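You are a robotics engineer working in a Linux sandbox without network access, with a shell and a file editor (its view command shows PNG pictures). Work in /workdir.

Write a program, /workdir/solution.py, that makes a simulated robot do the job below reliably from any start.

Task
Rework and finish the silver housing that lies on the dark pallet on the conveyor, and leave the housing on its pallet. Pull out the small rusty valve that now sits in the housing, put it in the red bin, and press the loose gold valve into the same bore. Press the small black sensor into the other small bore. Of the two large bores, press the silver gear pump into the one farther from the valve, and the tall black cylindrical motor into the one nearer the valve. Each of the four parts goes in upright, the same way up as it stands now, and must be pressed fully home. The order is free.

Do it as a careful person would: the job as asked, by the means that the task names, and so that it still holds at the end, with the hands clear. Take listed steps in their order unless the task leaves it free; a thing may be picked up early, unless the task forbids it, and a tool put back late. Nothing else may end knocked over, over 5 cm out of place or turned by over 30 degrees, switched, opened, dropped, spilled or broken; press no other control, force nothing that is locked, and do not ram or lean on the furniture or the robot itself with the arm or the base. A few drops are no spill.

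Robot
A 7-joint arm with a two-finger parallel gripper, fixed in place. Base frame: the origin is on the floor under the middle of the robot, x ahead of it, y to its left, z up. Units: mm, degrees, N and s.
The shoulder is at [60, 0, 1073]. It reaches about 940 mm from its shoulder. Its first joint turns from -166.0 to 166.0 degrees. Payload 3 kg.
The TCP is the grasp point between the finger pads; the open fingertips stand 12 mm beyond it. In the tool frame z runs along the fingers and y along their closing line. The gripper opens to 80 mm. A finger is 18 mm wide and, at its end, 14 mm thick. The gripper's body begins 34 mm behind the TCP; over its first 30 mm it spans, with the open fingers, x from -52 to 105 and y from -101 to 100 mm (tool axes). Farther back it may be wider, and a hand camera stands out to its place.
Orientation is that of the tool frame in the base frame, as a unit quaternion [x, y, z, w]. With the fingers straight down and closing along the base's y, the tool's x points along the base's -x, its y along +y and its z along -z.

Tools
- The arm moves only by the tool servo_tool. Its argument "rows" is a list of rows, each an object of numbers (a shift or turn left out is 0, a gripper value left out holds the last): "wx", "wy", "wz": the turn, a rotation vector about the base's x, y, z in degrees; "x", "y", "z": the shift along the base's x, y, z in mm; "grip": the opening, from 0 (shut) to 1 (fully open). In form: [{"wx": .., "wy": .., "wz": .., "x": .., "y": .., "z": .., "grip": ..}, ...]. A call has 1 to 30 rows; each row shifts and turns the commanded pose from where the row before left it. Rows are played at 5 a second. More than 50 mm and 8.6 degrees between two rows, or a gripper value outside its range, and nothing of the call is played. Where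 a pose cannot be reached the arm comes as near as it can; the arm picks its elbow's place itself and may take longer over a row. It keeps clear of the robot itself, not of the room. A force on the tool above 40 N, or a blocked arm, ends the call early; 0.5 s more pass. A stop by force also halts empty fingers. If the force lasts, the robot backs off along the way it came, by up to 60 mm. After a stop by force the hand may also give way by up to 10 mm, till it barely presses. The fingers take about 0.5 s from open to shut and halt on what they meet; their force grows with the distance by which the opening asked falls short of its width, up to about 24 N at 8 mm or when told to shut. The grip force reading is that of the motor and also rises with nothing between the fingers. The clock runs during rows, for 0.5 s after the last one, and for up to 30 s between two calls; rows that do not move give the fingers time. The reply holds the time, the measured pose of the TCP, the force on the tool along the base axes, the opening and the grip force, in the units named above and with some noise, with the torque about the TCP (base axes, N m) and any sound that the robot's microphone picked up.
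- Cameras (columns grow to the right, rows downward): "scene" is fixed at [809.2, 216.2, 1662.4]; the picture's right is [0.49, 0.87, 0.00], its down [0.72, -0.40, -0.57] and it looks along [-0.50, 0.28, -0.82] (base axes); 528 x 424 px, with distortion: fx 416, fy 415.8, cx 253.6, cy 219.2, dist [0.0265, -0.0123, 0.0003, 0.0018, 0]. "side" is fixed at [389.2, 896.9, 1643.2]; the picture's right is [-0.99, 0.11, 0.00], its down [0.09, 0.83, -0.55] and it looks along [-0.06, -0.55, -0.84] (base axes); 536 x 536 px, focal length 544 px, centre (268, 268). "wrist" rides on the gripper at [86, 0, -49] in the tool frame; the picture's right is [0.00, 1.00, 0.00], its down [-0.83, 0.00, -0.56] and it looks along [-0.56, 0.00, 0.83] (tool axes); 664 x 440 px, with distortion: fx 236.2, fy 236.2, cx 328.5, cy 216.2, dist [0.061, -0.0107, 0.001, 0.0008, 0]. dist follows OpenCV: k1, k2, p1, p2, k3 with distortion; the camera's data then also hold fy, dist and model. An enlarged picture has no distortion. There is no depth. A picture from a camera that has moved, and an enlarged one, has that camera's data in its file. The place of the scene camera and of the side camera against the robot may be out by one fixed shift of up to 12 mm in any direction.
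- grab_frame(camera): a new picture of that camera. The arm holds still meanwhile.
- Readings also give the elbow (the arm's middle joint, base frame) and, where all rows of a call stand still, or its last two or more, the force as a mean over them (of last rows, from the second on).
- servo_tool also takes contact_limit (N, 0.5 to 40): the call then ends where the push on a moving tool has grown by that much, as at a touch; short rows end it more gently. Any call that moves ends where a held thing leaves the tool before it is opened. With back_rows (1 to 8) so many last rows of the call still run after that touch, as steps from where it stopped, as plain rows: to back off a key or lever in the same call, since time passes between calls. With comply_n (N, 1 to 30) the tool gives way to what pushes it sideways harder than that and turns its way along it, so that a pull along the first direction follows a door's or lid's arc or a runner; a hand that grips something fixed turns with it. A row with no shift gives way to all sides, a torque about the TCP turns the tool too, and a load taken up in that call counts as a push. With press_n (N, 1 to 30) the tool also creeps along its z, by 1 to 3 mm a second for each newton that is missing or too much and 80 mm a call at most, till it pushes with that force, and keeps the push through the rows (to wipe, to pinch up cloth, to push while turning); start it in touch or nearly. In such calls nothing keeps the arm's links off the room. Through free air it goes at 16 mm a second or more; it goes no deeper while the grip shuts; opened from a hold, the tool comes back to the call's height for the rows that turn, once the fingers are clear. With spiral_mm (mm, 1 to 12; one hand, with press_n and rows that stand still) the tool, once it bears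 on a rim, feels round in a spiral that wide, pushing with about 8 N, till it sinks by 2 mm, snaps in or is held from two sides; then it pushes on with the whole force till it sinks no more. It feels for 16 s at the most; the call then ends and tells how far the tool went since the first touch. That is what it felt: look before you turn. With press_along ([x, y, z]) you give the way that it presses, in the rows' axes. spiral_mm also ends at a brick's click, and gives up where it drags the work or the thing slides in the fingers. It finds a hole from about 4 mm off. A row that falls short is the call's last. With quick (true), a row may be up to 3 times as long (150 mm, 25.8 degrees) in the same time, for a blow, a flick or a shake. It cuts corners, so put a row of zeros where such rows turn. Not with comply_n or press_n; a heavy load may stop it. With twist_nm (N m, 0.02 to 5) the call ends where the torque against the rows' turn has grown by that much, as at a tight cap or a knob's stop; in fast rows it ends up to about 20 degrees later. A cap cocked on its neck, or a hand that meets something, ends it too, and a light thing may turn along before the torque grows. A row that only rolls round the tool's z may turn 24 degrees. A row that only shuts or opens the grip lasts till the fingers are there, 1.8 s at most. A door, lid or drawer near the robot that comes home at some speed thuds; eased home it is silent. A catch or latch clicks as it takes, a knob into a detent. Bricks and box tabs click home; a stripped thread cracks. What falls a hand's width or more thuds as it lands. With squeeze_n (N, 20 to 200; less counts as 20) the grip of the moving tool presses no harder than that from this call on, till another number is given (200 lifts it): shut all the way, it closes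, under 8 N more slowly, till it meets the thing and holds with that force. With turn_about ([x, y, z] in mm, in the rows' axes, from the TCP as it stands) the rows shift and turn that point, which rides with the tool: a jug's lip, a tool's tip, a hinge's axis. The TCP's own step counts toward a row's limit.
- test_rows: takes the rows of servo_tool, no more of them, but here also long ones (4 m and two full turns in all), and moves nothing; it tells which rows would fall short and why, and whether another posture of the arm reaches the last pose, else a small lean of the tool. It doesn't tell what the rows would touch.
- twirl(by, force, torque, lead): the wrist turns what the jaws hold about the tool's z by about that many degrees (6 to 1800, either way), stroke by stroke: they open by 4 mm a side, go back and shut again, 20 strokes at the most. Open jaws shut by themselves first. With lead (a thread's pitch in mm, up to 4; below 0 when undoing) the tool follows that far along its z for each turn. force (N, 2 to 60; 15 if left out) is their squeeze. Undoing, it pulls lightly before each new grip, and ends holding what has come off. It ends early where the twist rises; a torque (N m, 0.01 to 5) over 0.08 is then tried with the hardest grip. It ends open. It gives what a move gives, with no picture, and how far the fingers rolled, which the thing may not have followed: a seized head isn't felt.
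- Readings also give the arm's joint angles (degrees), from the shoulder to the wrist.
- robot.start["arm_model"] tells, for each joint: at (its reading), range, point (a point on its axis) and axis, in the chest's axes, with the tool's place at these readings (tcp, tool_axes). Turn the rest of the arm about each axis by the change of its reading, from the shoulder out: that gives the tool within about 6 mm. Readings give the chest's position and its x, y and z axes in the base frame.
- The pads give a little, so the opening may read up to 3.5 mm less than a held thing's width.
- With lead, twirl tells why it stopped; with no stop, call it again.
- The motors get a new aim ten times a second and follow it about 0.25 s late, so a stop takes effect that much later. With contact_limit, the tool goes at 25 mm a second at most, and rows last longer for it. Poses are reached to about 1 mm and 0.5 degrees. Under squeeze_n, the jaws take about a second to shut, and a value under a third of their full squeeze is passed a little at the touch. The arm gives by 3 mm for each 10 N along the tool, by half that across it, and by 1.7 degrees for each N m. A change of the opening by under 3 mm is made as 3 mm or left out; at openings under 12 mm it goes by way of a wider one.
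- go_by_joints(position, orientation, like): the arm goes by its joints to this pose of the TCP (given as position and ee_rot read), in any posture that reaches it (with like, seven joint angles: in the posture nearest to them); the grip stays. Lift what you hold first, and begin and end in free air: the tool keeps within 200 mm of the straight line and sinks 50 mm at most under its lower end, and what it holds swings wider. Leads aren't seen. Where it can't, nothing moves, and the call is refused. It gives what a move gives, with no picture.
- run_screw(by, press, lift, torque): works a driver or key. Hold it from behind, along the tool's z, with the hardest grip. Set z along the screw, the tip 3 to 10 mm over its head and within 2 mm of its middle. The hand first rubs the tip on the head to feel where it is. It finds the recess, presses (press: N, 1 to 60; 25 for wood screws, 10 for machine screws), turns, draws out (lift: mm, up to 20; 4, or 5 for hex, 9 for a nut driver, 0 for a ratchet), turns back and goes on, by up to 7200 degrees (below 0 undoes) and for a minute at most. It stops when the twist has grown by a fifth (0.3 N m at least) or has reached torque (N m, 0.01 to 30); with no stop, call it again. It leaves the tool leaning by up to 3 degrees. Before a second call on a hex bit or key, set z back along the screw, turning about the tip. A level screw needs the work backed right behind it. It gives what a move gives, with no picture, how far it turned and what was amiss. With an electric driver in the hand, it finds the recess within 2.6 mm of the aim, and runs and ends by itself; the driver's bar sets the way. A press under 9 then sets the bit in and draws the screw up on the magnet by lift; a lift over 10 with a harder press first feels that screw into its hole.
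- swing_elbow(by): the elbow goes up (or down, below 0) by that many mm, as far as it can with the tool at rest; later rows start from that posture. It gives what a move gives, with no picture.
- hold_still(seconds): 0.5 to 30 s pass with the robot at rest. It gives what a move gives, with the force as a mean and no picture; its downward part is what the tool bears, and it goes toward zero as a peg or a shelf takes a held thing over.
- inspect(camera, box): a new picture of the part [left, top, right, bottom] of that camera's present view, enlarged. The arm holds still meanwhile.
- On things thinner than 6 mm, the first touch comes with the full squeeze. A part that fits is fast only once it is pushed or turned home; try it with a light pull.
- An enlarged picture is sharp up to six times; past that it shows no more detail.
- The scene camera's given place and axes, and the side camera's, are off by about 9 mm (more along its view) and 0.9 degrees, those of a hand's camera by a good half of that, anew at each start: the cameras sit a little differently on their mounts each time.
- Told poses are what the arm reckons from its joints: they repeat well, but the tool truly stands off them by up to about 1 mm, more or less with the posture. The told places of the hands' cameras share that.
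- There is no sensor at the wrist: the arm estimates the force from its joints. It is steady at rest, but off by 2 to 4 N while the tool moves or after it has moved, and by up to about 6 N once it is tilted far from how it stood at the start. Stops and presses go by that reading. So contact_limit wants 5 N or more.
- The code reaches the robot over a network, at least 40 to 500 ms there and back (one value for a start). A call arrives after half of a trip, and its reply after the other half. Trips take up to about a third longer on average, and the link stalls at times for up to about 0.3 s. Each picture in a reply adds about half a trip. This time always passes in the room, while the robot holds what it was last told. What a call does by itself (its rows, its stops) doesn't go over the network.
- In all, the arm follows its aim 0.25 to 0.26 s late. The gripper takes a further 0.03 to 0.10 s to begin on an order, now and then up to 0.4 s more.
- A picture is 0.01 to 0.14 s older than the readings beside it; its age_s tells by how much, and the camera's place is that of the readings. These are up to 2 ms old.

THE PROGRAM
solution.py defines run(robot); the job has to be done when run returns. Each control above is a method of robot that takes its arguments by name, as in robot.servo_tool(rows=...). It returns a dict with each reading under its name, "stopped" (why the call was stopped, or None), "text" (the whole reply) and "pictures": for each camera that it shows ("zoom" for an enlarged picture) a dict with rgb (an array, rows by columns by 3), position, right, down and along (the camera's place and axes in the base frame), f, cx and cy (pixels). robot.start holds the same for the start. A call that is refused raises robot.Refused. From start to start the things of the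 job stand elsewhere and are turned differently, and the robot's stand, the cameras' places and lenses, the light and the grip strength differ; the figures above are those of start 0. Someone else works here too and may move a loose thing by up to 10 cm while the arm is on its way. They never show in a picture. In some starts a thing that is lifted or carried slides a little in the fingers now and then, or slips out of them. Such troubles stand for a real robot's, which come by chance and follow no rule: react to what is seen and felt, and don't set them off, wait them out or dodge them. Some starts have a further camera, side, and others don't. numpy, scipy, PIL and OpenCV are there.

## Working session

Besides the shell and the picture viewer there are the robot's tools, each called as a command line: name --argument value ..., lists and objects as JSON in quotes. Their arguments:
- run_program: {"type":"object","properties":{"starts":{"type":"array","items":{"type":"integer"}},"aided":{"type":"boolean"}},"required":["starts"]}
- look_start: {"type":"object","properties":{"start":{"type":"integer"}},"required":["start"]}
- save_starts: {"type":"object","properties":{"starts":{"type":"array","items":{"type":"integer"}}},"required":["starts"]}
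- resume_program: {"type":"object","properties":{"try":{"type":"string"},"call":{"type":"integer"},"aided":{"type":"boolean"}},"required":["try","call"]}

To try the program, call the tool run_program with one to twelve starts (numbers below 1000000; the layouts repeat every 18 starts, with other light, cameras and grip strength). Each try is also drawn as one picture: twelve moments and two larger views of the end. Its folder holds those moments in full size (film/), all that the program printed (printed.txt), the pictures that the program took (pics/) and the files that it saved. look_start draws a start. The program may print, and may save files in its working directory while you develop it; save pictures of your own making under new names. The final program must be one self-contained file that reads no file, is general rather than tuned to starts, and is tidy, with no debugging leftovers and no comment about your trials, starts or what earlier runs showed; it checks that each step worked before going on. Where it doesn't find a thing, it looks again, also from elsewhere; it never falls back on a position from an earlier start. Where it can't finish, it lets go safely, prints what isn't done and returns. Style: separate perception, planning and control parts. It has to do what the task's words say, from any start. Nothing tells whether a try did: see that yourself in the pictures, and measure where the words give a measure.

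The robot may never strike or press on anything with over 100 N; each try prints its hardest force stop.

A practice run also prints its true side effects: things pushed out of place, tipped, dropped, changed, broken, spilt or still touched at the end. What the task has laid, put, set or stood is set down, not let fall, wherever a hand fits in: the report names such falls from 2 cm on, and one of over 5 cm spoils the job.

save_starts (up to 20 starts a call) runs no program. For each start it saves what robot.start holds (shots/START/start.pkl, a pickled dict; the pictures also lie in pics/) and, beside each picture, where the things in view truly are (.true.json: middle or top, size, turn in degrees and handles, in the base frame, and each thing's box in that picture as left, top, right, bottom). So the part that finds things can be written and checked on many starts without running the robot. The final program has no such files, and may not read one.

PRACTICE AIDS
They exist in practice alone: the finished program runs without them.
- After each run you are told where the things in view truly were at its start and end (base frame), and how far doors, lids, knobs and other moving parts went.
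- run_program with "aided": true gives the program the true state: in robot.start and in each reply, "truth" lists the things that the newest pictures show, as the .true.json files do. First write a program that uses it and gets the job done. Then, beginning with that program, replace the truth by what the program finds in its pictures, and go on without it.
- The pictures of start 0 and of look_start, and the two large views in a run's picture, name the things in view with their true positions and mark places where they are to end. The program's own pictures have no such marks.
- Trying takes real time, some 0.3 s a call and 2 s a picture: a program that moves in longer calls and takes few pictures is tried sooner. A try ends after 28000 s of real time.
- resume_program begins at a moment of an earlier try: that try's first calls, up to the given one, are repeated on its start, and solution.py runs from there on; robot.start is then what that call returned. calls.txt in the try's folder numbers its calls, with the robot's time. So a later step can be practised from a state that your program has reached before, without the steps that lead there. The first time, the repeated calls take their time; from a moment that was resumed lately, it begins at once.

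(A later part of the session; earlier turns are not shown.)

run_program --starts '[274,275,276,277]' --aided true

```text
start 274: the program ran to its end; ended at 1204 s after 643 calls; force stops 1, the hardest at 40 N; side effects: none; picture: runs/033_start274/film.png
truly, at the start (base frame, mm): rusty valve with a torn seal middle [307.0, 366.0, 919.0], turned -45.0 degrees; red reject bin middle [581.0, 149.0, 849.0], turned -139.0 degrees; non-return valve middle [414.0, 442.0, 897.0], turned -45.0 degrees; valve bore of housing four four one six top [307.0, 366.0, 898.0], turned -45.0 degrees; clutch sensor middle [357.0, 515.0, 902.0], turned 99.0 degrees; sensor bore of housing four four one six top [264.0, 406.0, 898.0], turned -45.0 degrees; gear pump middle [166.0, 421.0, 917.0], turned -45.0 degrees; pump bore of housing four four one six top [262.0, 467.0, 898.0], turned -45.0 degrees; pump motor middle [302.0, 556.0, 939.0], turned -45.0 degrees; motor bore of housing four four one six top [327.0, 419.0, 898.0], turned -45.0 degrees
truly, at the end (base frame, mm): rusty valve with a torn seal middle [558.0, 176.0, 835.0], turned -14.0 degrees; red reject bin middle [581.0, 149.0, 849.0], turned -139.0 degrees; non-return valve middle [308.0, 366.0, 919.0], turned -44.0 degrees; valve bore of housing four four one six top [307.0, 366.0, 898.0], turned -45.0 degrees; clutch sensor middle [265.0, 405.0, 924.0], turned 99.0 degrees; sensor bore of housing four four one six top [265.0, 406.0, 898.0], turned -45.0 degrees; gear pump middle [262.0, 468.0, 939.0], turned -30.0 degrees; pump bore of housing four four one six top [262.0, 467.0, 898.0], turned -45.0 degrees; pump motor middle [329.0, 420.0, 961.0], turned -43.0 degrees; motor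 bore of housing four four one six top [327.0, 419.0, 898.0], turned -45.0 degrees; hanging air screwdriver four middle [604.0, 301.0, 1352.0], slid to -0.0 (shut 0.0, open 200.0); raw casting middle [809.0, 314.0, 1018.0], turned -45.0 degrees; parts crate middle [850.0, 355.0, 1127.0], turned -45.0 degrees; raw casting middle [877.0, 382.0, 1070.0], turned -45.0 degrees
truly, parts that move: hanging air screwdriver four slides from 0 (shut) to 200 (open) mm: -0 at the start, -0 to -0 on the way, -0 at the end
Setback: a move was stopped: stopped in row 5: the held thing left the tool; the commanded pose is now the measured one
Setback: a move was stopped: stopped in row 6: the held thing left the tool; the commanded pose is now the measured one
Setback: the gold valve is no longer where it was
Setback: a move was stopped: stopped in row 7: the held thing left the tool; the commanded pose is now the measured one
Setback: the gear pump is no longer where it was
Setback: the motor is no longer where it was
The housing is finished.

start 275: the program ran to its end; ended at 1019 s after 521 calls; force stops 0; side effects: none; picture: runs/033_start275/film.png
truly, at the start (base frame, mm): rusty valve with a torn seal middle [342.0, 472.0, 919.0], turned -45.0 degrees; red reject bin middle [676.0, 192.0, 849.0], turned 46.0 degrees; non-return valve middle [449.0, 548.0, 897.0], turned -45.0 degrees; valve bore of housing four four one six top [342.0, 472.0, 898.0], turned -45.0 degrees; clutch sensor middle [400.0, 598.0, 902.0], turned -45.0 degrees; sensor bore of housing four four one six top [300.0, 512.0, 898.0], turned -45.0 degrees; gear pump middle [202.0, 527.0, 917.0], turned -45.0 degrees; pump bore of housing four four one six top [297.0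, 573.0, 898.0], turned -45.0 degrees; pump motor middle [354.0, 653.0, 939.0], turned -130.0 degrees; motor bore of housing four four one six top [363.0, 525.0, 898.0], turned -45.0 degrees; valve-fitted housing middle [325.0, 537.0, 901.0], turned -45.0 degrees; workpiece pallet middle [325.0, 537.0, 874.0], turned -45.0 degrees
truly, at the end (base frame, mm): rusty valve with a torn seal middle [700.0, 168.0, 835.0], turned -15.0 degrees; red reject bin middle [676.0, 192.0, 849.0], turned 46.0 degrees; non-return valve middle [342.0, 472.0, 919.0], turned -45.0 degrees; valve bore of housing four four one six top [342.0, 472.0, 898.0], turned -45.0 degrees; clutch sensor middle [300.0, 512.0, 924.0], turned 166.0 degrees; sensor bore of housing four four one six top [300.0, 512.0, 898.0], turned -45.0 degrees; gear pump middle [298.0, 573.0, 939.0], turned -45.0 degrees; pump bore of housing four four one six top [297.0, 573.0, 898.0], turned -45.0 degrees; pump motor middle [364.0, 525.0, 961.0], turned -130.0 degrees; motor bore of housing four four one six top [363.0, 526.0, 898.0], turned -45.0 degrees; raw casting middle [844.0, 420.0, 1018.0], turned -45.0 degrees; hanging air screwdriver four middle [639.0, 407.0, 1352.0], slid to -0.0 (shut 0.0, open 200.0); parts crate middle [886.0, 461.0, 1127.0], turned -45.0 degrees; raw casting middle [913.0, 489.0, 1070.0], turned -45.0 degrees
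truly, parts that move: hanging air screwdriver four slides from 0 (shut) to 200 (open) mm: -0 at the start, -0 to -0 on the way, -0 at the end; greasing station start button slides from 0 (shut) to 4 (open) mm: -0 at the start, -0 to -0 on the way, -0 at the end
Setback: the gold valve is no longer where it was
Setback: the gear pump is no longer where it was
Setback: the motor is no longer where it was
The housing is finished.

start 276: the program ran to its end; ended at 886 s after 511 calls; force stops 0; side effects: none; picture: runs/033_start276/film.png
truly, at the start (base frame, mm): rusty valve with a torn seal middle [307.0, 508.0, 919.0], turned -45.0 degrees; red reject bin middle [457.0, 413.0, 849.0], turned 132.0 degrees; non-return valve middle [414.0, 583.0, 897.0], turned -45.0 degrees; valve bore of housing four four one six top [307.0, 508.0, 898.0], turned -45.0 degrees; clutch sensor middle [386.0, 635.0, 902.0], turned 124.0 degrees; sensor bore of housing four four one six top [264.0, 547.0, 898.0], turned -45.0 degrees; gear pump middle [166.0, 562.0, 917.0], turned -45.0 degrees; pump bore of housing four four one six top [262.0, 608.0, 898.0], turned -45.0 degrees; pump motor middle [302.0, 698.0, 939.0], turned -45.0 degrees; motor bore of housing four four one six top [327.0, 561.0, 898.0], turned -45.0 degrees; valve-fitted housing middle [290.0, 573.0, 901.0], turned -45.0 degrees; workpiece pallet middle [290.0, 573.0, 874.0], turned -45.0 degrees
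truly, at the end (base frame, mm): rusty valve with a torn seal middle [486.0, 433.0, 835.0], turned -46.0 degrees; red reject bin middle [457.0, 413.0, 849.0], turned 132.0 degrees; non-return valve middle [307.0, 508.0, 919.0], turned -15.0 degrees; valve bore of housing four four one six top [307.0, 508.0, 898.0], turned -45.0 degrees; clutch sensor middle [265.0, 547.0, 924.0], turned 138.0 degrees; sensor bore of housing four four one six top [265.0, 547.0, 898.0], turned -45.0 degrees; gear pump middle [262.0, 609.0, 939.0], turned -45.0 degrees; pump bore of housing four four one six top [262.0, 608.0, 898.0], turned -45.0 degrees; pump motor middle [330.0, 563.0, 961.0], turned -45.0 degrees; motor bore of housing four four one six top [327.0, 561.0, 898.0], turned -45.0 degrees; valve-fitted housing middle [290.0, 573.0, 901.0], turned -45.0 degrees; workpiece pallet middle [290.0, 573.0, 874.0], turned -45.0 degrees; parts crate middle [850.0, 497.0, 1127.0], turned -45.0 degrees
truly, parts that move: greasing station start button slides from 0 (shut) to 4 (open) mm: -0 at the start, -0 to -0 on the way, -0 at the end
Setback: the gear pump is no longer where it was
Setback: the motor is no longer where it was
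The housing is finished.

start 277: the program ran to its end; ended at 2244 s after 1135 calls; force stops 0; side effects: pump m was not pressed home; sensor m was not pressed home; picture: runs/033_start277/film.png
truly, at the start (base frame, mm): rusty valve with a torn seal middle [342.0, 472.0, 919.0], turned -45.0 degrees; red reject bin middle [567.0, 287.0, 849.0], turned -53.0 degrees; non-return valve middle [449.0, 548.0, 897.0], turned -45.0 degrees; valve bore of housing four four one six top [342.0, 472.0, 898.0], turned -45.0 degrees; clutch sensor middle [400.0, 598.0, 902.0], turned -45.0 degrees; sensor bore of housing four four one six top [300.0, 512.0, 898.0], turned -45.0 degrees; gear pump middle [202.0, 527.0, 917.0], turned -45.0 degrees; pump bore of housing four four one six top [297.0, 573.0, 898.0], turned -45.0 degrees; pump motor middle [337.0, 663.0, 939.0], turned -45.0 degrees; motor bore of housing four four one six top [363.0, 525.0, 898.0], turned -45.0 degrees; hanging air screwdriver four middle [639.0, 407.0, 1352.0], slid to -0.0 (shut 0.0, open 200.0)
truly, at the end (base frame, mm): rusty valve with a torn seal middle [542.0, 264.0, 835.0], turned 120.0 degrees; red reject bin middle [567.0, 287.0, 849.0], turned -53.0 degrees; non-return valve middle [343.0, 473.0, 919.0], turned -45.0 degrees; valve bore of housing four four one six top [342.0, 472.0, 898.0], turned -45.0 degrees; clutch sensor middle [446.0, 655.0, 882.0], turned 135.0 degrees; sensor bore of housing four four one six top [300.0, 512.0, 898.0], turned -45.0 degrees; gear pump middle [109.0, 725.0, 839.0], turned 34.0 degrees; pump bore of housing four four one six top [297.0, 573.0, 898.0], turned -45.0 degrees; pump motor middle [364.0, 527.0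, 961.0], turned -43.0 degrees; motor bore of housing four four one six top [363.0, 525.0, 898.0], turned -45.0 degrees; valve-fitted housing middle [325.0, 537.0, 901.0], turned -45.0 degrees; workpiece pallet middle [325.0, 537.0, 874.0], turned -45.0 degrees; grease cartridge middle [297.0, 933.0, 965.0], turned -45.0 degrees
truly, parts that move: hanging air screwdriver four slides from 0 (shut) to 200 (open) mm: -0 at the start, -0 to -0 on the way, -0 at the end; greasing station start button slides from 0 (shut) to 4 (open) mm: -0 at the start, -0 to -0 on the way, -0 at the end
Setback: the gold valve is no longer where it was
Setback: the sensor is no longer where it was
Setback: a move was stopped: stopped in row 4: the held thing left the tool; the commanded pose is now the measured one
Setback: the hand has no room to take the sensor
Setback: the motor is no longer where it was
Setback: a move was stopped: stopped in row 7: the held thing left the tool; the commanded pose is now the measured one
Setback: the hand has no room to take the sensor
Not done: gear pump, sensor
```

```bash
cd /workdir && ls && cat build.sh && grep "MAKE_ROOM\|PRINT\|move cost\|NEXT\|!!\|INJECTED\|sight_fallen" runs/033_start277/log.txt | cut -c1-200 | head -80
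```

```text
__pycache__
build.sh
cal.py
core.py
devlib.py
drops.py
dv.py
edit.py
ev.sh
exp1.py
exp2.py
exp3.py
exp4.py
exp5.py
exp6.py
exp7.py
fallen0.pkl
fallen1.pkl
final_v1.py
layouts.py
lint.py
m.txt
mont.py
p.txt
pics
rank0.pkl
rank1.pkl
replay.py
runs
s.txt
shots
solution.py
src
src_v1
src_v2
src_v3
src_v4
src_v5
src_v6
src_v7
st.py
start0
synth.pkl
t10.py
t11.py
t12.py
t13.py
t14.py
t15.py
t16.py
t17.py
t18.py
t19.py
t2.py
t20.py
t21.py
t22.py
t23.py
t24.py
t25.py
t3.py
t4.py
t5.py
t6.py
t7.py
t8.py
t9.py
t_model.py
view
x_drop.py
x_hand.py
x_inj.py
x_inj1.py
x_moved.py
x_post.py
x_probe.py
x_room.py
#!/bin/bash
cd /workdir; cat src/a_model.py src/b_percept.py src/c_plan.py src/d_control.py src/e_job.py > core.py
if [ "$1" = final ]; then cp core.py solution.py; else cat core.py src/z_dev.py $2 > solution.py; fi
python -c "import solution"
  85.9 move cost 0.0 False 60 74 [-80.0 -95.0 55.8 az224.9 t-0.0 r0.0] [-200.0 -0.0 -10.0 az224.9 t-0.0 r0.0] cpu0.0
 104.2 move cost 0.0 False 60 74 [-80.3 -95.5 91.1 az225.0 t0.1 r0.2] [-200.0 -40.0 -9.4 az225.0 t0.1 r0.0] cpu0.0
 108.2   !! [-193.7 -42.5 98.7 az225.0 t0.1 r-0.0] ['heard: thud', 'stopped in row 9: the held thing left the tool; the commanded pose is now the measured one']
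 262.0 NEXT rusty valve cpu0.5
 274.6 move cost 1.5 True 20 35 [58.1 -34.0 65.4 az135.2 t-10.0 r0.0] [438.4 -43.1 -17.8 az135.2 t-10.0 r-0.0] cpu0.3
 294.2 move cost 0.7 True 20 35 [57.6 -35.2 100.3 az135.2 t-10.0 r-0.0] [438.5 -43.1 -17.9 az135.2 t-10.0 r-0.0] cpu0.0
 307.8 move cost 2.1 True 20 35 [427.8 10.0 146.9 az225.0 t-0.3 r-0.0] [340.6 -40.5 -17.3 az300.0 t-0.3 r-0.0] cpu0.2
 437.2 NEXT gold valve cpu0.1
 437.2 move cost 0.6 True 20 35 [50.0 105.0 42.0 az330.3 t-0.0 r0.0] [57.8 -33.7 64.0 az330.3 t-0.0 r0.0] cpu0.0
 460.2   sight_fallen gold valve 0.81 (80.0 95.0 0.5|y-0 l0.4) moved -1.0 err [0.4 0.9 1.4] tilt 0 #59 cpu7.4
 460.2 PRINT Setback: the gold valve is no longer where it was
 575.0 NEXT gold valve cpu0.1
 575.0 move cost 0.2 True 20 35 [79.8 94.1 42.0 az195.3 t-0.0 r0.0] [58.1 -34.0 64.0 az195.3 t-0.0 r-0.0] cpu0.0
 595.3 move cost 0.1 True 20 35 [80.5 94.4 77.0 az195.5 t0.2 r-0.0] [58.3 -33.8 64.7 az195.5 t0.2 r-0.0] cpu0.0
 742.7 NEXT sensor cpu0.1
 742.7 move cost 0.3 True 21 40 [50.0 105.0 42.0 az180.2 t-0.0 r0.0] [-0.1 -35.8 64.0 az180.2 t-0.0 r0.0] cpu0.0
 762.7   sight_fallen sensor 0.68 (10.2 95.0 0.4|y0 l0.3) moved -1.0 err [0.1 0.2 1.3] tilt 0 #107 cpu11.7
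 762.7 PRINT Setback: the sensor is no longer where it was
 886.7 NEXT sensor cpu0.1
 886.7 move cost 1.1 True 21 40 [9.7 94.7 43.4 az315.1 t-10.0 r0.0] [-0.1 -35.7 65.4 az315.1 t-10.0 r-0.0] cpu0.0
 902.2 move cost 0.3 True 21 40 [9.3 94.9 78.4 az314.9 t-9.9 r-0.0] [0.1 -35.7 65.3 az314.9 t-10.0 r-0.0] cpu0.0
 905.8   !! [6.2 52.1 113.8 az315.0 t-10.0 r-0.1] ['stopped in row 4: the held thing left the tool; the commanded pose is now the measured one']
 905.8 PRINT Setback: a move was stopped: stopped in row 4: the held thing left the tool; the commanded pose is now the measured one
1010.1   sight_fallen sensor 0.17 (-8.5 157.8 28.5|y93 l156.0) moved -1.0 err [-4.2  1.5 -1.3] tilt 175 #150 cpu12.3
1037.6   sight_fallen sensor 0.46 (1.8 166.3 31.5|y180 l175.2) moved -1.0 err [-0.1  1.4 -0.6] tilt 175 #151 cpu12.9
1063.8   sight_fallen sensor 0.15 (-45.8 65.1 18.4|y-149 l120.2) moved -1.0 err [-91.  -54.8  -0.5] tilt 175 #152 cpu12.1
1087.2   sight_fallen sensor 0.19 (68.2 84.4 97.3|y-97 l147.7) moved -1.0 err [-10.7 -91.1  69.3] tilt 175 #153 cpu11.8
1113.7   sight_fallen sensor 0.25 (23.5 64.0 25.0|y-90 l129.5) moved -1.0 err [-72.  -72.7   2.5] tilt 175 #154 cpu12.3
1139.1   sight_fallen sensor 0.18 (-3.4 93.5 85.1|y-99 l141.5) moved -1.0 err [-58.1 -31.7  58.8] tilt 175 #155 cpu13.1
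1165.3   sight_fallen sensor 0.17 (-4.5 118.8 49.4|y142 l130.9) moved -1.0 err [-20.3 -34.8  26.5] tilt 175 #156 cpu12.1
1225.9 NEXT sensor cpu0.0
1225.9 MAKE_ROOM sensor False cpu15.4
1225.9 PRINT Setback: the hand has no room to take the sensor
1361.0 NEXT motor cpu0.0
1361.0 move cost 0.0 True 60 76 [-50.0 105.0 99.0 az225.6 t-0.0 r0.0] [34.6 18.1 121.0 az225.6 t-0.0 r0.0] cpu0.1
1377.3   sight_fallen motor 0.81 (-79.9 95.0 0.6|y-120 l0.1) moved -1.0 err [-0.7 -1.1  1.5] tilt 0 #186 cpu10.3
1377.3 PRINT Setback: the motor is no longer where it was
1499.2 NEXT motor cpu0.0
1499.2 move cost 0.0 True 60 76 [-80.1 94.4 99.0 az225.7 t-0.0 r0.0] [34.6 18.1 121.0 az225.7 t-0.0 r0.0] cpu0.0
1515.7   !! [-80.4 95.6 134.2 az225.5 t0.0 r-0.3] ['stopped in row 7: the held thing left the tool; the commanded pose is now the measured one']
1515.7 PRINT Setback: a move was stopped: stopped in row 7: the held thing left the tool; the commanded pose is now the measured one
1620.8 NEXT motor cpu0.0
1620.8 move cost 0.0 True 60 76 [-82.3 97.2 98.6 az226.6 t-0.0 r0.0] [34.9 18.2 121.0 az226.6 t0.0 r-0.0] cpu0.0
1638.1 move cost 0.0 True 60 76 [-82.3 98.3 133.2 az226.8 t-0.0 r0.0] [34.9 18.0 121.4 az226.8 t-0.1 r-0.0] cpu0.0
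1774.0 NEXT sensor cpu0.0
1774.0 MAKE_ROOM sensor False cpu20.3
1774.0 PRINT Setback: the hand has no room to take the sensor
2244.2 PRINT Not done: gear pump, sensor
```

```bash
cd /workdir && cat src/e_job.py
```

```text
# ======================================================================================
# The job
# ======================================================================================

HOME_TOLERANCE = 1.5
WIDTH_TOLERANCE = 6.0
SEARCHES = 3               # of the whole workplace for a part that has gone missing
# Where the foot is tried, from the bore's middle, when it catches on the rim.
PECKS = np.vstack([NO_SHIFT, ring(1.8, 0, 6)[[0, 3, 1, 4, 2, 5]], ring(3.5, 0, 8)])


class Job:
    """What looking and working share: the robot, the world and the part in the hand."""

    def __init__(self, robot):
        self.arm = Arm(robot)
        self.cameras = Cameras(robot, self.arm)
        self.world = None
        self.part = self.grasp = None

    @property
    def held_frame(self):
        return self.arm.pose @ self.grasp.held

    def holding_at(self, frame):
        """The tool's pose that puts the held part at this pose."""
        return frame @ inverse(self.grasp.held)

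    def follow_route(self, goal):
        load = None if self.part is None else self.part.corners(self.grasp.held)
        for waypoint in route(self.world, self.arm.pose, goal, load):
            self.arm.move(waypoint, 35 if load is None else 22)

    def untwist(self):
        """Withdraws the hand as far as the arm can, and there gives the arm a fresh posture."""
        rest = rest_pose(self.world)
        with suppress(OutOfReach):
            self.follow_route(shifted(self.arm.pose, rest[:3, 3] - self.arm.pose[:3, 3]))
        self.arm.untwist(rest)

    def travel(self, goal):
        """Goes up and across to a pose over the goal."""
        try:
            self.follow_route(goal)
        except OutOfReach:
            self.untwist()
            self.follow_route(goal)


class Scout:
    """Moves the hand camera about to keep the world up to date."""

    def __init__(self, job):
        self.job, self.arm, self.cameras = job, job.arm, job.cameras
        self.sightings = []
        self.survey_poses = []
        self.last_survey = {}      # for each part, the last pictures in which it was in its place
        self.searches = Counter()

    @property
    def world(self):
        return self.job.world

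    def spot_housing(self):
        """A rough pose of the housing from any camera. Moves the arm while none shows it."""
        for lookout in (self.arm.pose, *lookouts(self.arm.pose)):
            self.arm.move(lookout)
            views = {name: self.cameras.wide(name) for name in self.cameras.first}
            for height in USUAL_HEIGHTS:
                guesses = [(score, name, guess) for name, view in views.items()
                           for score, guess in spot_housing(view, height)]
                for _, name, guess in sorted(guesses, key=lambda entry: -entry[0])[:3]:
                    view = self.cameras.close_up(carry(guess, HOUSING.corners), 40, name)
                    support, frame = sight_housing(view, guess)
                    if support > SURE:
                        return frame
        raise Setback("the housing is not in sight")

    def find_housing(self):
        """Locates the housing and, by looking at it from several sides, the hand camera."""
        rough = self.spot_housing()
        self.job.world, self.sightings = self.world or World(), []
        self.world.locate(rough)
        visited = 0
        while visited < len(poses := calibration_poses(self.world)):
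            self.job.travel(poses[visited])
            visited += 1
            corners = carry(self.world.housing, HOUSING.rim_corners)
            view = self.cameras.close_up(corners, 25 if self.sightings else 70)
            support, frame = sight_housing(view, self.world.housing)
            if support > SURE:
                if not self.sightings:
                    self.world.locate(frame)
                self.sightings.append((view, view.project(carry(frame, HOUSING.rim_corners))))
        self.calibrate(height_doubt=30)

    def calibrate(self, height_doubt):
        if len(self.sightings) >= 3:
            support, housing, mount = calibrate(self.sightings, self.world.housing,
                                                self.cameras.mount, height_doubt)
            if support > SURE:
                self.world.locate(housing)
                self.cameras.mount = mount
                return
        self.sightings = []
        raise Setback("the views of the housing do not agree")

    def check_housing(self, others=()):
        """Follows a small shift of the housing. Tells whether it is still seen there."""
        view = self.cameras.close_up(carry(self.world.housing, HOUSING.rim_corners), 12)
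        support, frame = fit_pose(HOUSING, self.world.housing, [view], RESTING,
                                  [*self.world.blockers(but=HOUSING), *others], blur=0.3)
        if support > SURE:
            self.world.housing = frame
        return support > LIKELY

    def share_seen(self, part, frame, tool):
        lens = self.cameras.lens(tool=tool)
        return lens.share_in_view(part.shape, frame, self.world.blockers(but=part))

    def viewpoints(self, part, frame):
        """Poses from which the part would show well: the present one if it will do, then others."""
        enough = 0.55 if self.world.is_seated(frame) else 0.8
        if self.share_seen(part, frame, self.arm.pose) > enough:
            yield self.arm.pose
        head = carry(frame, part.height * UP)
        poses = viewing_poses(self.world, head, (0, 45, -45, 90, -90, 135), 170, 25)
        yield from sorted(poses or ring_of_views(self.world, head),
                          key=lambda tool: -round(self.share_seen(part, frame, tool), 1))

    def sight(self, part, guess):
        """Takes a close look for the part about the guess, from where the hand is."""
        view = self.cameras.close_up(part.corners(guess), 8)
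        return sight_part(part, guess, [view], self.world.blockers(but=part))

    def examine(self, part, guess):
        """Notes the part's pose if it is seen about the guess, and tells whether it was."""
        for tool in itertools.islice(self.viewpoints(part, guess), 2):
            if gap(tool, self.arm.pose) > 1:
                self.job.travel(tool)
            support, frame = self.sight(part, guess)
            if support > SURE:
                self.world.parts[part] = frame
                return True
        return False

    def examine_spot(self, part, spot):
        """Looks from three sides for the part near this point, however it may lie."""
        proxy = upright(spot - part.shape.middle / 2)
        poses = sorted(ring_of_views(self.world, spot),
                       key=lambda tool: -round(1.5 * self.share_seen(part, proxy, tool)))
        views = []
        for tool in poses[:3]:
            self.job.travel(tool)
            views.append(self.cameras.close_up(spot[None], part.height / 2 + 30))
        if not views:
            return 0, proxy
        support, frame = sight_fallen(part, spot, views, self.world.blockers(but=part),
                                      partial(lying_room, self.world, part))
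        return support, settled(self.world, part, frame)

    def relocate(self, part):
        """Forgets the part's pose and looks for it anew near its place."""
        spot = part.middle(self.world.parts[part])
        self.world.remove(part)
        support, frame = self.examine_spot(part, spot)
        if support > CERTAIN:
            self.world.parts[part] = frame

    def check_part(self, part):
        if not self.examine(part, self.world.parts[part]):
            self.relocate(part)

    def survey(self):
        """Wide pictures of the workplace, from the same poses each time."""
        self.survey_poses = self.survey_poses or survey_poses(self.world)
        views = []
        for tool in self.survey_poses:
            self.job.travel(tool)
            self.arm.move(tool, tolerance=1)
            views.append(self.cameras.wide())
        return views

    def take_stock(self):
        """Checks that everything is where it was, and searches for what is not."""
        for tool in self.overviews((0, 45, 90))[:1] if self.sightings else ():
            self.job.travel(tool)
        if not (self.sightings and self.world.bores and self.check_housing()):
            self.find_housing()
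        world = self.world
        for part in list(world.parts):
            if not (part is OLD_VALVE and world.in_bin(part)):
                self.check_part(part)
        if not (world.in_order() or self.find_bin() or world.bin is not None):
            raise Setback("the red bin is not in sight")
        self.search_standing((0, 90), world.supports()[:1])
        survey, confirmed = self.survey(), set(world.parts)
        for part in world.missing():
            if part in self.last_survey and self.searches[part] < SEARCHES:
                self.searches[part] += 1
                self.search_changes(part, survey)
        self.search_standing((-60, 45, 150), world.supports())
        for part, frame in world.parts.items():
            self.searches[part] = 0
            if part in confirmed or stands(frame):
                self.last_survey[part] = survey

    def search_changes(self, part, survey):
        """Looks for a lost part where the pictures have changed since it was in its place."""
        world = self.world
        last = part.middle(world.last_rest[part])
        changes = spot_changes(part, self.last_survey[part], survey, resting_points(world, part))
        spots = sorted(itertools.islice(changes, 2 + 4 * self.searches[part]),
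                       key=lambda spot: np.linalg.norm((spot - last)[:2]) < part.radius + 8)
        best_support = SURE
        for spot in (*spots, last):
            support, frame = self.examine_spot(part, spot)
            if support > best_support:
                best_support, found = support, frame
            if support > CERTAIN:
                break
        if best_support > SURE:
            world.parts[part] = found

    def overviews(self, sides):
        middle = carry(self.world.conveyor, 40 * UP)
        return viewing_poses(self.world, middle, sides, 290, 20)

    def search_standing(self, sides, supports):
        """Looks for missing parts that stand on these supports or in their bores."""
        views = []
        for tool in self.overviews(sides) if self.world.missing() else ():
            self.job.travel(tool)
            views.append(self.cameras.wide())
        for part in self.world.missing() if views else ():
            any(self.examine(part, guess) for guess in self.guesses(part, views, supports))

    def guesses(self, part, views, supports):
        world = self.world
        if part is OLD_VALVE and not world.bores:
            for bore in SMALL_BORES:
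                world.assign_bores(bore)
                yield world.seat(bore)
            world.bores = {}
            return
        found = []
        for level in {round(support.top) for support in supports}:
            centre = at_height(world.housing, level)[:3, 3]
            found += spot_standing(part, views, centre, partial(standing_room, world, supports))
        for _, guess in heapq.nlargest(3, found, key=lambda entry: entry[0]):
            yield guess
        if part in world.bores and not world.is_taken(part.middle(world.seat(world.bores[part]))):
            yield world.seat(world.bores[part])

    def check_bin(self, guess, others=()):
        view = self.cameras.close_up(carry(guess, BIN.corners), 20)
        support, frame = sight_bin(guess, view, others)
        if support > SURE:
            self.world.bin = frame
        return support > SURE

    def bin_guesses(self):
        """Where to look for the bin: where it was, where a camera sees red, along the line."""
        line = shifted(self.world.conveyor, -TRAY_DEPTH * UP)
        if self.world.bin is not None:
            yield self.world.bin[:3, 3]
        for name in self.cameras.first:
            for guess in spot_bin(self.cameras.wide(name), line[2, 3]):
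                along, across, _ = carry(inverse(line), guess[:3, 3])
                if abs(across) < 120:
                    yield carry(line, (along, 0, 0))
        yield from carry(line, block((300, 500, -300, -500), (0,), (0,)))

    def find_bin(self):
        for place in self.bin_guesses():
            for tool in viewing_poses(self.world, place, (0, -45, 45), 270, 15)[:2]:
                self.job.travel(tool)
                if any(map(self.check_bin, spot_bin(self.cameras.wide(), place[2]))):
                    return True
        return False


class Fitter:
    """Handles the parts."""

    def __init__(self, job, scout):
        self.job, self.scout, self.arm = job, scout, job.arm
        self.height_felt = False
        self.failed = []           # the tool's poses in grasps that have failed

    @property
    def world(self):
        return self.job.world

    def touch(self, part, point, force, depth):
        """Pushes shut fingertips down on this point. Gives the height at which they stop."""
        tool = pressing_pose(self.world, part, point, self.arm.pose)
        if tool is None:
            raise NoRoom("the fingertips have no room to press")
        self.job.travel(tool)
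        self.arm.grip(0)
        self.arm.move(shifted(tool, 12 * UP), 20, tolerance=0.8)
        self.arm.feel(shifted(tool, -depth * UP), force, 1.5)
        height = self.arm.pose[2, 3] - tip_depth(self.arm.pose)
        self.arm.move(shifted(tool, 20 * UP), 15, tolerance=5)
        return height

    def feel_height(self):
        """Settles the housing's height, which pictures tell least well, by touching a rim."""
        bore = self.world.bores[SENSOR]
        rim = carry(self.world.seat(bore), STEM_LENGTH * UP)
        rise = self.touch(None, rim, TOUCH, 10) - rim[2]
        if abs(rise) < 6:
            self.world.locate(shifted(self.world.housing, rise * UP))
            self.world.parts = {part: shifted(frame, rise * UP)
                                for part, frame in self.world.parts.items()}
            self.scout.calibrate(height_doubt=0.01)

    def choose(self, options, in_hand=False):
        """The first of the moves that the arm itself finds within its reach."""
        refused = set()
        for move in itertools.islice(options, 3000):
            grasp, release = move.grasp.tool, move.release
            keys = posture_key(grasp), posture_key(grasp) + posture_key(release)
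            if refused.isdisjoint(keys):
                approach = [] if in_hand else [*route(self.world, self.arm.pose, grasp), grasp]
                carried = [shifted(grasp, 60 * UP), shifted(release, 60 * UP), release]
                if self.arm.can_follow(approach + carried[in_hand:]):
                    return move
                refused.add(keys[in_hand or self.arm.can_follow(approach)])
            if len(refused) > 60:
                break
        raise NoRoom("no grasp has room and is within reach")

    def aim(self, part, grasp):
        """The grasp, corrected by a look from where the hand is."""
        known = self.world.parts[part]
        if self.scout.share_seen(part, known, self.arm.pose) < 0.45:
            return grasp
        support, frame = self.scout.sight(part, known)
        shift = self.job.cameras.lens().visible_shift(part.middle(known), part.middle(frame))
        if support < LIKELY or np.linalg.norm(shift) > 3:
            self.scout.relocate(part)
            raise Setback(f"the {part.name} is no longer where it was")
        self.world.parts[part] = shifted(known, shift)
        return replace(grasp, tool=shifted(grasp.tool, shift))

    def over(self, part, tool):
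        """This pose of the tool, raised until the fingertips are clear of the part."""
        top = footprint(part, self.world.parts[part]).top
        return at_height(tool, top + 12 + tip_depth(tool) + 40 * abs(tool[2, 1]))

    def feel_down(self, part, tool):
        if not self.arm.feel(tool, step=3):
            self.arm.move(tool, 4, tolerance=0.6)
        elif gap(self.arm.pose, tool) > 3:
            raise Setback(f"the hand met something on its way down to the {part.name}")

    def pick(self, part, grasp):
        self.failed.append(grasp.tool)
        self.job.travel(grasp.tool)
        grasp = self.aim(part, grasp)
        self.arm.grip(grasp.opening)
        if stands(self.world.parts[part]):
            self.arm.move(self.over(part, grasp.tool), 25, tolerance=1)
        else:
            self.feel_down(part, self.over(part, grasp.tool))
        grasp = self.aim(part, grasp)
        self.feel_down(part, grasp.tool)
        self.arm.grip(0)
        if abs(self.arm.opening - grasp.width) > WIDTH_TOLERANCE:
            self.arm.grip(grasp.opening)
            raise Setback(f"the fingers have not closed on the {part.name} as planned")
        self.failed.pop()
        self.world.remove(part)
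        self.job.part, self.job.grasp = part, grasp.made_at(self.arm.pose)
        self.arm.move(shifted(grasp.tool, (STEM_LENGTH + 7) * UP), 8)
        self.check_hold()

    def check_hold(self):
        """Measures how the part sits in the fingers. Tells whether it has swung there."""
        part, grasp, tool = self.job.part, self.job.grasp, self.arm.pose
        if not self.holds():
            raise Setback(f"the {part.name} is not in the fingers")
        held, others = grasp.held, self.world.blockers()
        for most_swing, needed in ((12, SURE), (60, CERTAIN)):
            corners = np.vstack([part.corners(tool @ pose(turn=(0, swing, 0)) @ grasp.held)
                                 for swing in (12 - most_swing, 0, most_swing - 12)])
            view = self.job.cameras.close_up(np.vstack([corners, corners - 15 * UP]), 3)
            support, seen = sight_held(part, tool, grasp.held, view, others, most_swing)
            if support > needed:
                held = seen
                break
        self.job.grasp = replace(grasp, tool=tool, held=held, cost=0)
        return grasp.held[:3, 2] @ held[:3, 2] < np.cos(np.radians(3))

    def holds(self):
        return abs(self.arm.opening - self.job.grasp.width) < WIDTH_TOLERANCE

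    def plan_release(self, targets):
        """The best of the targets for the part as it is held now."""
        part, grasp = self.job.part, replace(self.job.grasp, tool=self.arm.pose)
        options = moves(self.world, part, [grasp], targets(self.world, part, self.job.held_frame),
                        in_hand=True)
        return self.choose(options, in_hand=True).target

    def bring_over(self, targets):
        """Carries the part until it is over a target, planning anew if it swings in the fingers."""
        for _ in range(3):
            target = self.plan_release(targets)
            self.job.travel(self.job.holding_at(shifted(target.frame, STEM_LENGTH * UP)))
            if not self.check_hold():
                return target
        raise Setback(f"the {self.job.part.name} keeps swinging in the fingers")

    def let_go(self):
        part = self.job.part
        self.world.parts[part] = self.job.held_frame
        self.job.part = None
        self.arm.grip(self.job.grasp.loosened(part))
        self.arm.move(self.over(part, self.arm.pose), 10, tolerance=5)

    def set_down(self, frame):
        """Lowers the held part to this pose or until it is borne, and lets go."""
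        if self.arm.feel(self.job.holding_at(shifted(frame, 20 * UP)), 2 * TOUCH, 5):
            raise Setback(f"the {self.job.part.name} met something on its way down")
        self.arm.feel(self.job.holding_at(shifted(frame, -4 * UP)), step=2.5)
        self.let_go()

    def insert(self, target):
        """Finds the bore with the held part's foot and pushes the part in."""
        job, part = self.job, self.job.part
        seat = self.world.seat(self.world.bores[part])
        rim = seat[2, 3] + STEM_LENGTH
        self.arm.move(job.holding_at(at_height(target, rim + 15)), 15, tolerance=1)
        self.check_hold()
        if not self.scout.check_housing([(part.shape, job.held_frame)]):
            raise Setback("the housing is no longer where it was")
        shift = self.world.seat(self.world.bores[part])[:3, 3] - seat[:3, 3]
        for peck in PECKS:
            place = shifted(target, shift + peck)
            self.arm.move(job.holding_at(at_height(place, rim + 4)), 4, tolerance=0.5)
            self.arm.feel(job.holding_at(shifted(place, -6 * UP)))
            self.check_hold()
            if job.held_frame[2, 3] < rim - 8:
                self.let_go()
                self.world.parts[part] = shifted(at_height(target, seat[2, 3]), shift)
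                return
        raise Setback(f"the {part.name} does not enter its bore")

    def press_home(self, part):
        seat = self.world.seat(self.world.bores[part])
        home = carry(seat, part.height * UP)
        shortfalls = (self.touch(part, home, force, STEM_LENGTH) - home[2] for force in PRESSES)
        if not any(-4 < short < HOME_TOLERANCE for short in shortfalls):
            raise Setback(f"the {part.name} is not home")
        self.world.parts[part] = upright(seat[:3, 3], yaw_of(self.world.parts[part]))
        self.world.pressed.add(part)

    def discard(self, target):
        """Checks the bin under the held part, sets the part down in it and looks that it is in."""
        part, expected = self.job.part, self.world.bin
        seen = self.scout.check_bin(expected, [(part.shape, self.job.held_frame)])
        if not (seen or self.scout.find_bin()):
            raise Setback("the red bin is no longer in sight")
        if not seen or gap(expected, self.world.bin) > 2.5:
            target = self.bring_over(bin_targets)
        self.set_down(target.frame)
        self.scout.check_part(part)

    def plan_move(self, part, targets):
        """The best way to bring the part to one of the targets, or None."""
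        options = grasps(part, self.world.parts[part], self.failed)
        with suppress(NoRoom):
            return self.choose(moves(self.world, part, options, targets))

    def make_room(self, part):
        """Sets aside another part that keeps the hand from this one, if there is such a part."""
        for other in self.world.in_the_way(part):
            targets = clearing_targets(self.world, part, other)
            if move := self.plan_move(other, targets):
                self.pick(other, move.grasp)
                self.set_down(self.bring_over(lambda *_: targets).frame)
                return True
        return False

    def work_on(self, part):
        """Puts the part where the job wants it, or else sees to it that it can be taken better."""
        if not self.height_felt:
            self.height_felt = True
            self.feel_height()
        if part is OLD_VALVE or not self.world.in_bore(part):
            move = self.plan_move(part, all_targets(self.world, part, self.world.parts[part]))
            if (move is None or move.cost > WORTH_CLEARING) and self.make_room(part):
                return
            if move is None:
                raise NoRoom(f"the hand has no room to take the {part.name}")
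            self.pick(part, move.grasp)
            target = self.bring_over(all_targets)
            if not target.final:
                return self.set_down(target.frame)
            if part is OLD_VALVE:
                return self.discard(target)
            self.insert(target.frame)
        self.press_home(part)

    def empty_hand(self):
        """Sets down what the hand still holds, draws it up and opens it."""
        job = self.job
        if job.part is not None:
            self.arm.grip(0)
        if job.part is not None and self.holds():
            with suppress(Setback):
                self.arm.move(shifted(self.arm.pose, 30 * UP), 10, tolerance=10)
                self.set_down(self.bring_over(spare_targets).frame)
        if job.part is not None and self.arm.opening > 5:
            self.arm.feel(shifted(self.arm.pose, -300 * UP), step=3)
            self.arm.grip(min(self.arm.opening + 12, FULL_OPENING))
        job.part = None
        if job.world is not None:
            job.travel(self.arm.pose)
            if self.arm.twisted:
                job.untwist()
        self.arm.grip(FULL_OPENING)


def run(robot):
    job = Job(robot)
    scout = Scout(job)
    fitter = Fitter(job, scout)
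    agenda = Agenda()
    while agenda.begin_round():
        try:
            fitter.empty_hand()
            scout.take_stock()
            if part := agenda.take_next(job.world):
                fitter.work_on(part)
                agenda.note_success()
        except (Setback, robot.Refused) as setback:
            print(f"Setback: {setback}")
            agenda.note_setback(setback)
    with suppress(Setback, robot.Refused):
        fitter.empty_hand()
    undone = [part.name for part in ALL_PARTS if not (job.world and job.world.is_done(part))]
    print("Not done: " + ", ".join(undone) if undone else "The housing is finished.")
```

```bash
cd /workdir && sed -n 1,400p runs/033_start277/log.txt | cut -c1-170 | awk '$1+0>100 && $1+0<330' | head -120; cat x_moved.py
```

```text
 100.4   feel False [-80.2 -95.0 56.2 az225.0 t0.1 r0.2] goal [-80.2 -95.0 55.8 az224.9 t-0.0 r0.0] [-1.0, 1.4, -0.4] 73.9
 102.0   grip 0 60.1 [-79.8 -95.0 56.4 az225.0 t0.1 r0.1]
 104.2   held 12 gear pump 0.62 (-80.1 -95.5 34.5|y0 l0.2) foot change [0. 0. 0.] err [0.5 0.6 0.7] tilt 0 #9 cpu0.2
 104.2 move cost 0.0 False 60 74 [-80.3 -95.5 91.1 az225.0 t0.1 r0.2] [-200.0 -40.0 -9.4 az225.0 t0.1 r0.0] cpu0.0
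 108.2   !! [-193.7 -42.5 98.7 az225.0 t0.1 r-0.0] ['heard: thud', 'stopped in row 9: the held thing left the tool; the commanded pose is now the measured one']
 108.2 relocation failed a move was stopped: stopped in row 9: the held thing left the tool; the commanded pose is now the measured one
 109.1   grip 0 0.0 [-193.6 -42.7 98.6 az225.0 t0.2 r-0.2]
 118.3 sight_housing 0.67 [320.3 543.  878.1] -45.1 cpu0.8
 125.2 sight_housing 0.70 [324.2 544.4 875.8] -45.3 cpu0.8
 128.2 sight_housing 0.79 [324.1 545.2 877.5] -45.1 cpu0.8
 131.8 sight_housing 0.78 [323.9 545.2 875.6] -45.3 cpu0.8
 136.8 sight_housing 0.73 [330.2 543.5 876.9] -45.1 cpu0.8
 143.8 sight_housing 0.75 [319.7 541.8 877.2] -45.1 cpu0.8
 148.2 sight_housing 0.86 [319.1 536.2 875.9] -45.0 cpu0.8
 152.7 sight_housing 0.88 [323.8 531.3 876.5] -45.1 cpu0.8
 152.7 calibrate 0.76 [325.7 538.3 877.7] -44.93 [-6.2 -2.5 -3.2] [-0.12  0.12 -0.23]
 162.4   bin 0.77 (348.2 -6.3 -66.0|y82 l0.0) #10
 172.0   sight_part motor 0.79 (-79.6 94.4 0.3|y-120 l0.0) moved 1.2 err [-0.9 -1.7  2.5] tilt 0 #11 cpu0.1
 172.0   sight_part gear pump 0.14 (21.6 81.8 0.3|y-0 l0.0) moved 2.5 err [ 289.8 -144.1   80. ] tilt 90 #12 cpu0.6
 178.9   sight_part gear pump 0.07 (24.7 76.1 0.3|y167 l0.0) moved 5.9 err [ 287.9 -150.3   80. ] tilt 90 #13 cpu0.6
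 178.9   sight_part gear pump 0.02 (81.3 79.3 0.3|y-50 l0.0) moved 6.7 err [ 330.3 -188.    80. ] tilt 90 #14 cpu0.6
 182.2   sight_part gear pump 0.06 (86.1 77.2 0.3|y170 l0.0) moved 5.6 err [ 332.1 -192.9   80. ] tilt 90 #15 cpu0.6
 182.2   sight_part gear pump 0.10 (-2.7 83.1 0.3|y4 l0.0) moved 2.9 err [ 273.4 -126.    80. ] tilt 90 #16 cpu0.5
 185.7   sight_part gear pump 0.04 (-5.4 78.3 0.3|y-180 l0.0) moved 5.2 err [ 268.2 -127.5   80. ] tilt 90 #17 cpu0.6
 185.7   sight_part sensor 0.74 (10.0 95.0 0.3|y-0 l0.0) moved 1.2 err [-0.2  0.4  2.5] tilt 0 #18 cpu0.3
 185.7   sight_part gold valve 0.77 (79.6 94.9 0.3|y-120 l0.0) moved 1.0 err [0.1 1.2 2.5] tilt 0 #19 cpu0.1
 190.4   sight_part rusty valve 0.67 (58.1 -34.0 22.0|y-180 l0.0) moved 0.1 err [0.8 1.2 2.2] tilt 0 #20 cpu0.1
 228.0   sight_part gear pump 0.12 (-244.4 -18.7 -65.7|y-115 l0.0) moved 6.5 err [ 30.5 -27.3  14. ] tilt 90 #21 cpu0.7
 240.7   sight_part gear pump 0.06 (-246.6 -21.1 -65.7|y-37 l0.0) moved 7.7 err [ 27.2 -27.5  14. ] tilt 90 #22 cpu0.8
 240.7   sight_part gear pump 0.04 (-241.4 -11.9 -65.7|y-155 l0.0) moved 8.7 err [ 37.4 -24.7  14. ] tilt 90 #23 cpu0.8
 244.0   sight_part gear pump 0.03 (-241.8 -11.5 -65.7|y132 l0.0) moved 9.2 err [ 37.4 -24.1  14. ] tilt 90 #24 cpu0.8
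 250.4   sight_part gear pump 0.06 (137.0 110.5 -16.7|y14 l0.0) moved 6.5 err [ 391.7 -205.3   63. ] tilt 90 #25 cpu0.8
 254.2   sight_part gear pump 0.07 (135.2 96.2 -16.7|y-173 l0.0) moved 8.3 err [ 380.4 -214.1   63. ] tilt 90 #26 cpu0.8
 258.1   sight_part gear pump 0.15 (-45.5 3.5 22.0|y32 l0.0) moved 1.6 err [ 187.  -152.1  101.7] tilt 90 #27 cpu0.8
 262.0   sight_part gear pump 0.17 (-45.1 4.4 22.0|y150 l0.0) moved 0.6 err [ 187.9 -151.8  101.7] tilt 90 #28 cpu0.8
 262.0 NEXT rusty valve cpu0.5
 262.0 FALSIFIED bin 80.0
 266.5   grip 0 0.0 [0.4 -36.8 180.4 az270.2 t0.3 r0.2]
 273.3   feel True [0.1 -36.0 60.7 az270.2 t-0.1 r-0.1] goal [-0.0 -36.0 52.0 az270.2 t-0.0 r0.0] [-0.2, -0.2, 0.1] 0.0
 274.6 touch None rise -1.3
 274.6 calibrate 0.75 [325.7 538.3 876.4] -44.92 [-6.3 -2.6 -2.1] [ 0.06  0.16 -0.27]
 274.6 move cost 1.5 True 20 35 [58.1 -34.0 65.4 az135.2 t-10.0 r0.0] [438.4 -43.1 -17.8 az135.2 t-10.0 r-0.0] cpu0.3
 284.6   sight_part rusty valve 0.77 (58.2 -34.3 22.0|y-180 l0.0) moved 0.4 err [0.6 0.9 0.9] tilt 0 #29 cpu0.1
 288.0   sight_part rusty valve 0.75 (58.1 -34.6 22.0|y-0 l0.0) moved 0.2 err [0.4 0.8 0.9] tilt 0 #30 cpu0.1
 291.0   feel False [58.3 -34.7 65.2 az135.2 t-10.0 r-0.0] goal [58.1 -34.6 65.4 az135.2 t-10.0 r0.0] [0.2, 1.3, 0.3] 35.0
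 292.1   grip 0 19.5 [58.2 -34.8 65.3 az135.2 t-10.0 r-0.0]
 294.2   held 12 rusty valve 0.52 (57.6 -35.2 57.0|y-180 l0.0) foot change [0. 0. 0.] err [-0.4  0.7 -0.1] tilt 0 #31 cpu0.2
 294.2 move cost 0.7 True 20 35 [57.6 -35.2 100.3 az135.2 t-10.0 r-0.0] [438.5 -43.1 -17.9 az135.2 t-10.0 r-0.0] cpu0.0
 302.1   held 12 rusty valve 0.53 (439.0 -43.5 69.9|y-180 l0.0) foot change [0. 0. 0.] err [-0.1  0.5  0.8] tilt 0 #32 cpu0.2
 302.1   bin 0.17 (436.2 -7.1 -64.7|y-97 l0.0) #33
 307.8   bin 0.77 (348.8 -6.7 -64.7|y82 l0.0) #34
 307.8 move cost 2.1 True 20 35 [427.8 10.0 146.9 az225.0 t-0.3 r-0.0] [340.6 -40.5 -17.3 az300.0 t-0.3 r-0.0] cpu0.2
 313.0   held 12 rusty valve 0.44 (348.6 -42.1 35.1|y-15 l10.0) foot change [0. 0. 0.] err [ 0.7 -0.6  0.6] tilt 10 #35 cpu0.2
 317.3   feel False [341.2 -40.6 2.5 az300.3 t-0.1 r-0.3] goal [340.6 -40.5 2.7 az300.0 t-0.3 r-0.0] [0.0, 1.5, 1.1] 19.5
 320.0   feel False [340.6 -39.7 -18.3 az299.7 t-0.5 r-0.1] goal [340.6 -40.5 -21.3 az300.0 t-0.3 r-0.0] [-1.2, 0.0, 7.1] 19.5
 328.4   sight_part rusty valve 0.33 (353.2 -43.3 -61.0|y-20 l9.6) moved 5.9 err [ 1.7 -2.6  1.6] tilt 0 #36 cpu0.1


# practice only: stands a part off the pallet before the job begins, and falsifies beliefs during it
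_plain_run = _run
def _seed(robot): return int(robot.start['pictures']['scene']['rgb'].sum())
_STATE = dict(armed=False)
def _scenario(robot):
    rng = np.random.default_rng(_seed(robot)); _STATE['rng'] = rng
    job = Job(robot); scout = Scout(job); fitter = Fitter(job, scout); home = job.arm.pose
    fitter.empty_hand(); scout.take_stock(); world = job.world
    part = (VALVE, SENSOR, VALVE, SENSOR, PUMP)[rng.integers(5)]
    tray = rng.random() < .5 or part is PUMP
    side = -np.sign(world.way_to_bin())
    spots = block((side * 185, side * 200), (-40, 0), (-TRAY_DEPTH,)) if tray else block((-80, -40, 0, 40, 80), (-146,), (0,))
    def targets(world, part, frame):
        return [Target(place, 0) for spot in carry(world.conveyor, spots) for place in spun(part, upright(spot, yaw_of(frame)), spot)]
    try:
        frame = world.parts[part]
        fitter.pick(part, fitter.choose(moves(world, part, grasps(part, frame), targets(world, part, frame))).grasp)
        fitter.set_down(fitter.bring_over(targets).frame)
        _log('RELOCATED', part.name, _loc(world.parts[part]))
    except Setback as e:
        _log('relocation failed', e)
    fitter.empty_hand(); job.travel(home); job.arm.move(home, tolerance=1)
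    _STATE.update(armed=True, done={part})
    _plain_run(robot)
_run = _scenario
_plain_work = Fitter.work_on
def _work(self, part):
    world, rng = self.world, _STATE['rng']
    if _STATE['armed'] and part not in _STATE['done']:
        _STATE['done'].add(part)
        if part is OLD_VALVE:
            way = world.way_to_bin()
            by = 80 * np.sign(way) * (1 if abs(way) < 350 else -1)
            world.bin = shifted(world.bin, by * world.conveyor[:3, 0]); _log('FALSIFIED bin', by)
        else:
            frame = world.parts[part]
            spots = [t.frame for t in standing_targets(world, part, frame, 0) if 20 < gap(t.frame, frame) < 100]
            if spots:
                world.parts[part] = spots[rng.integers(len(spots))]; _log('FALSIFIED', part.name, _loc(frame), _loc(world.parts[part]))
    return _plain_work(self, part)
Fitter.work_on = _work
```

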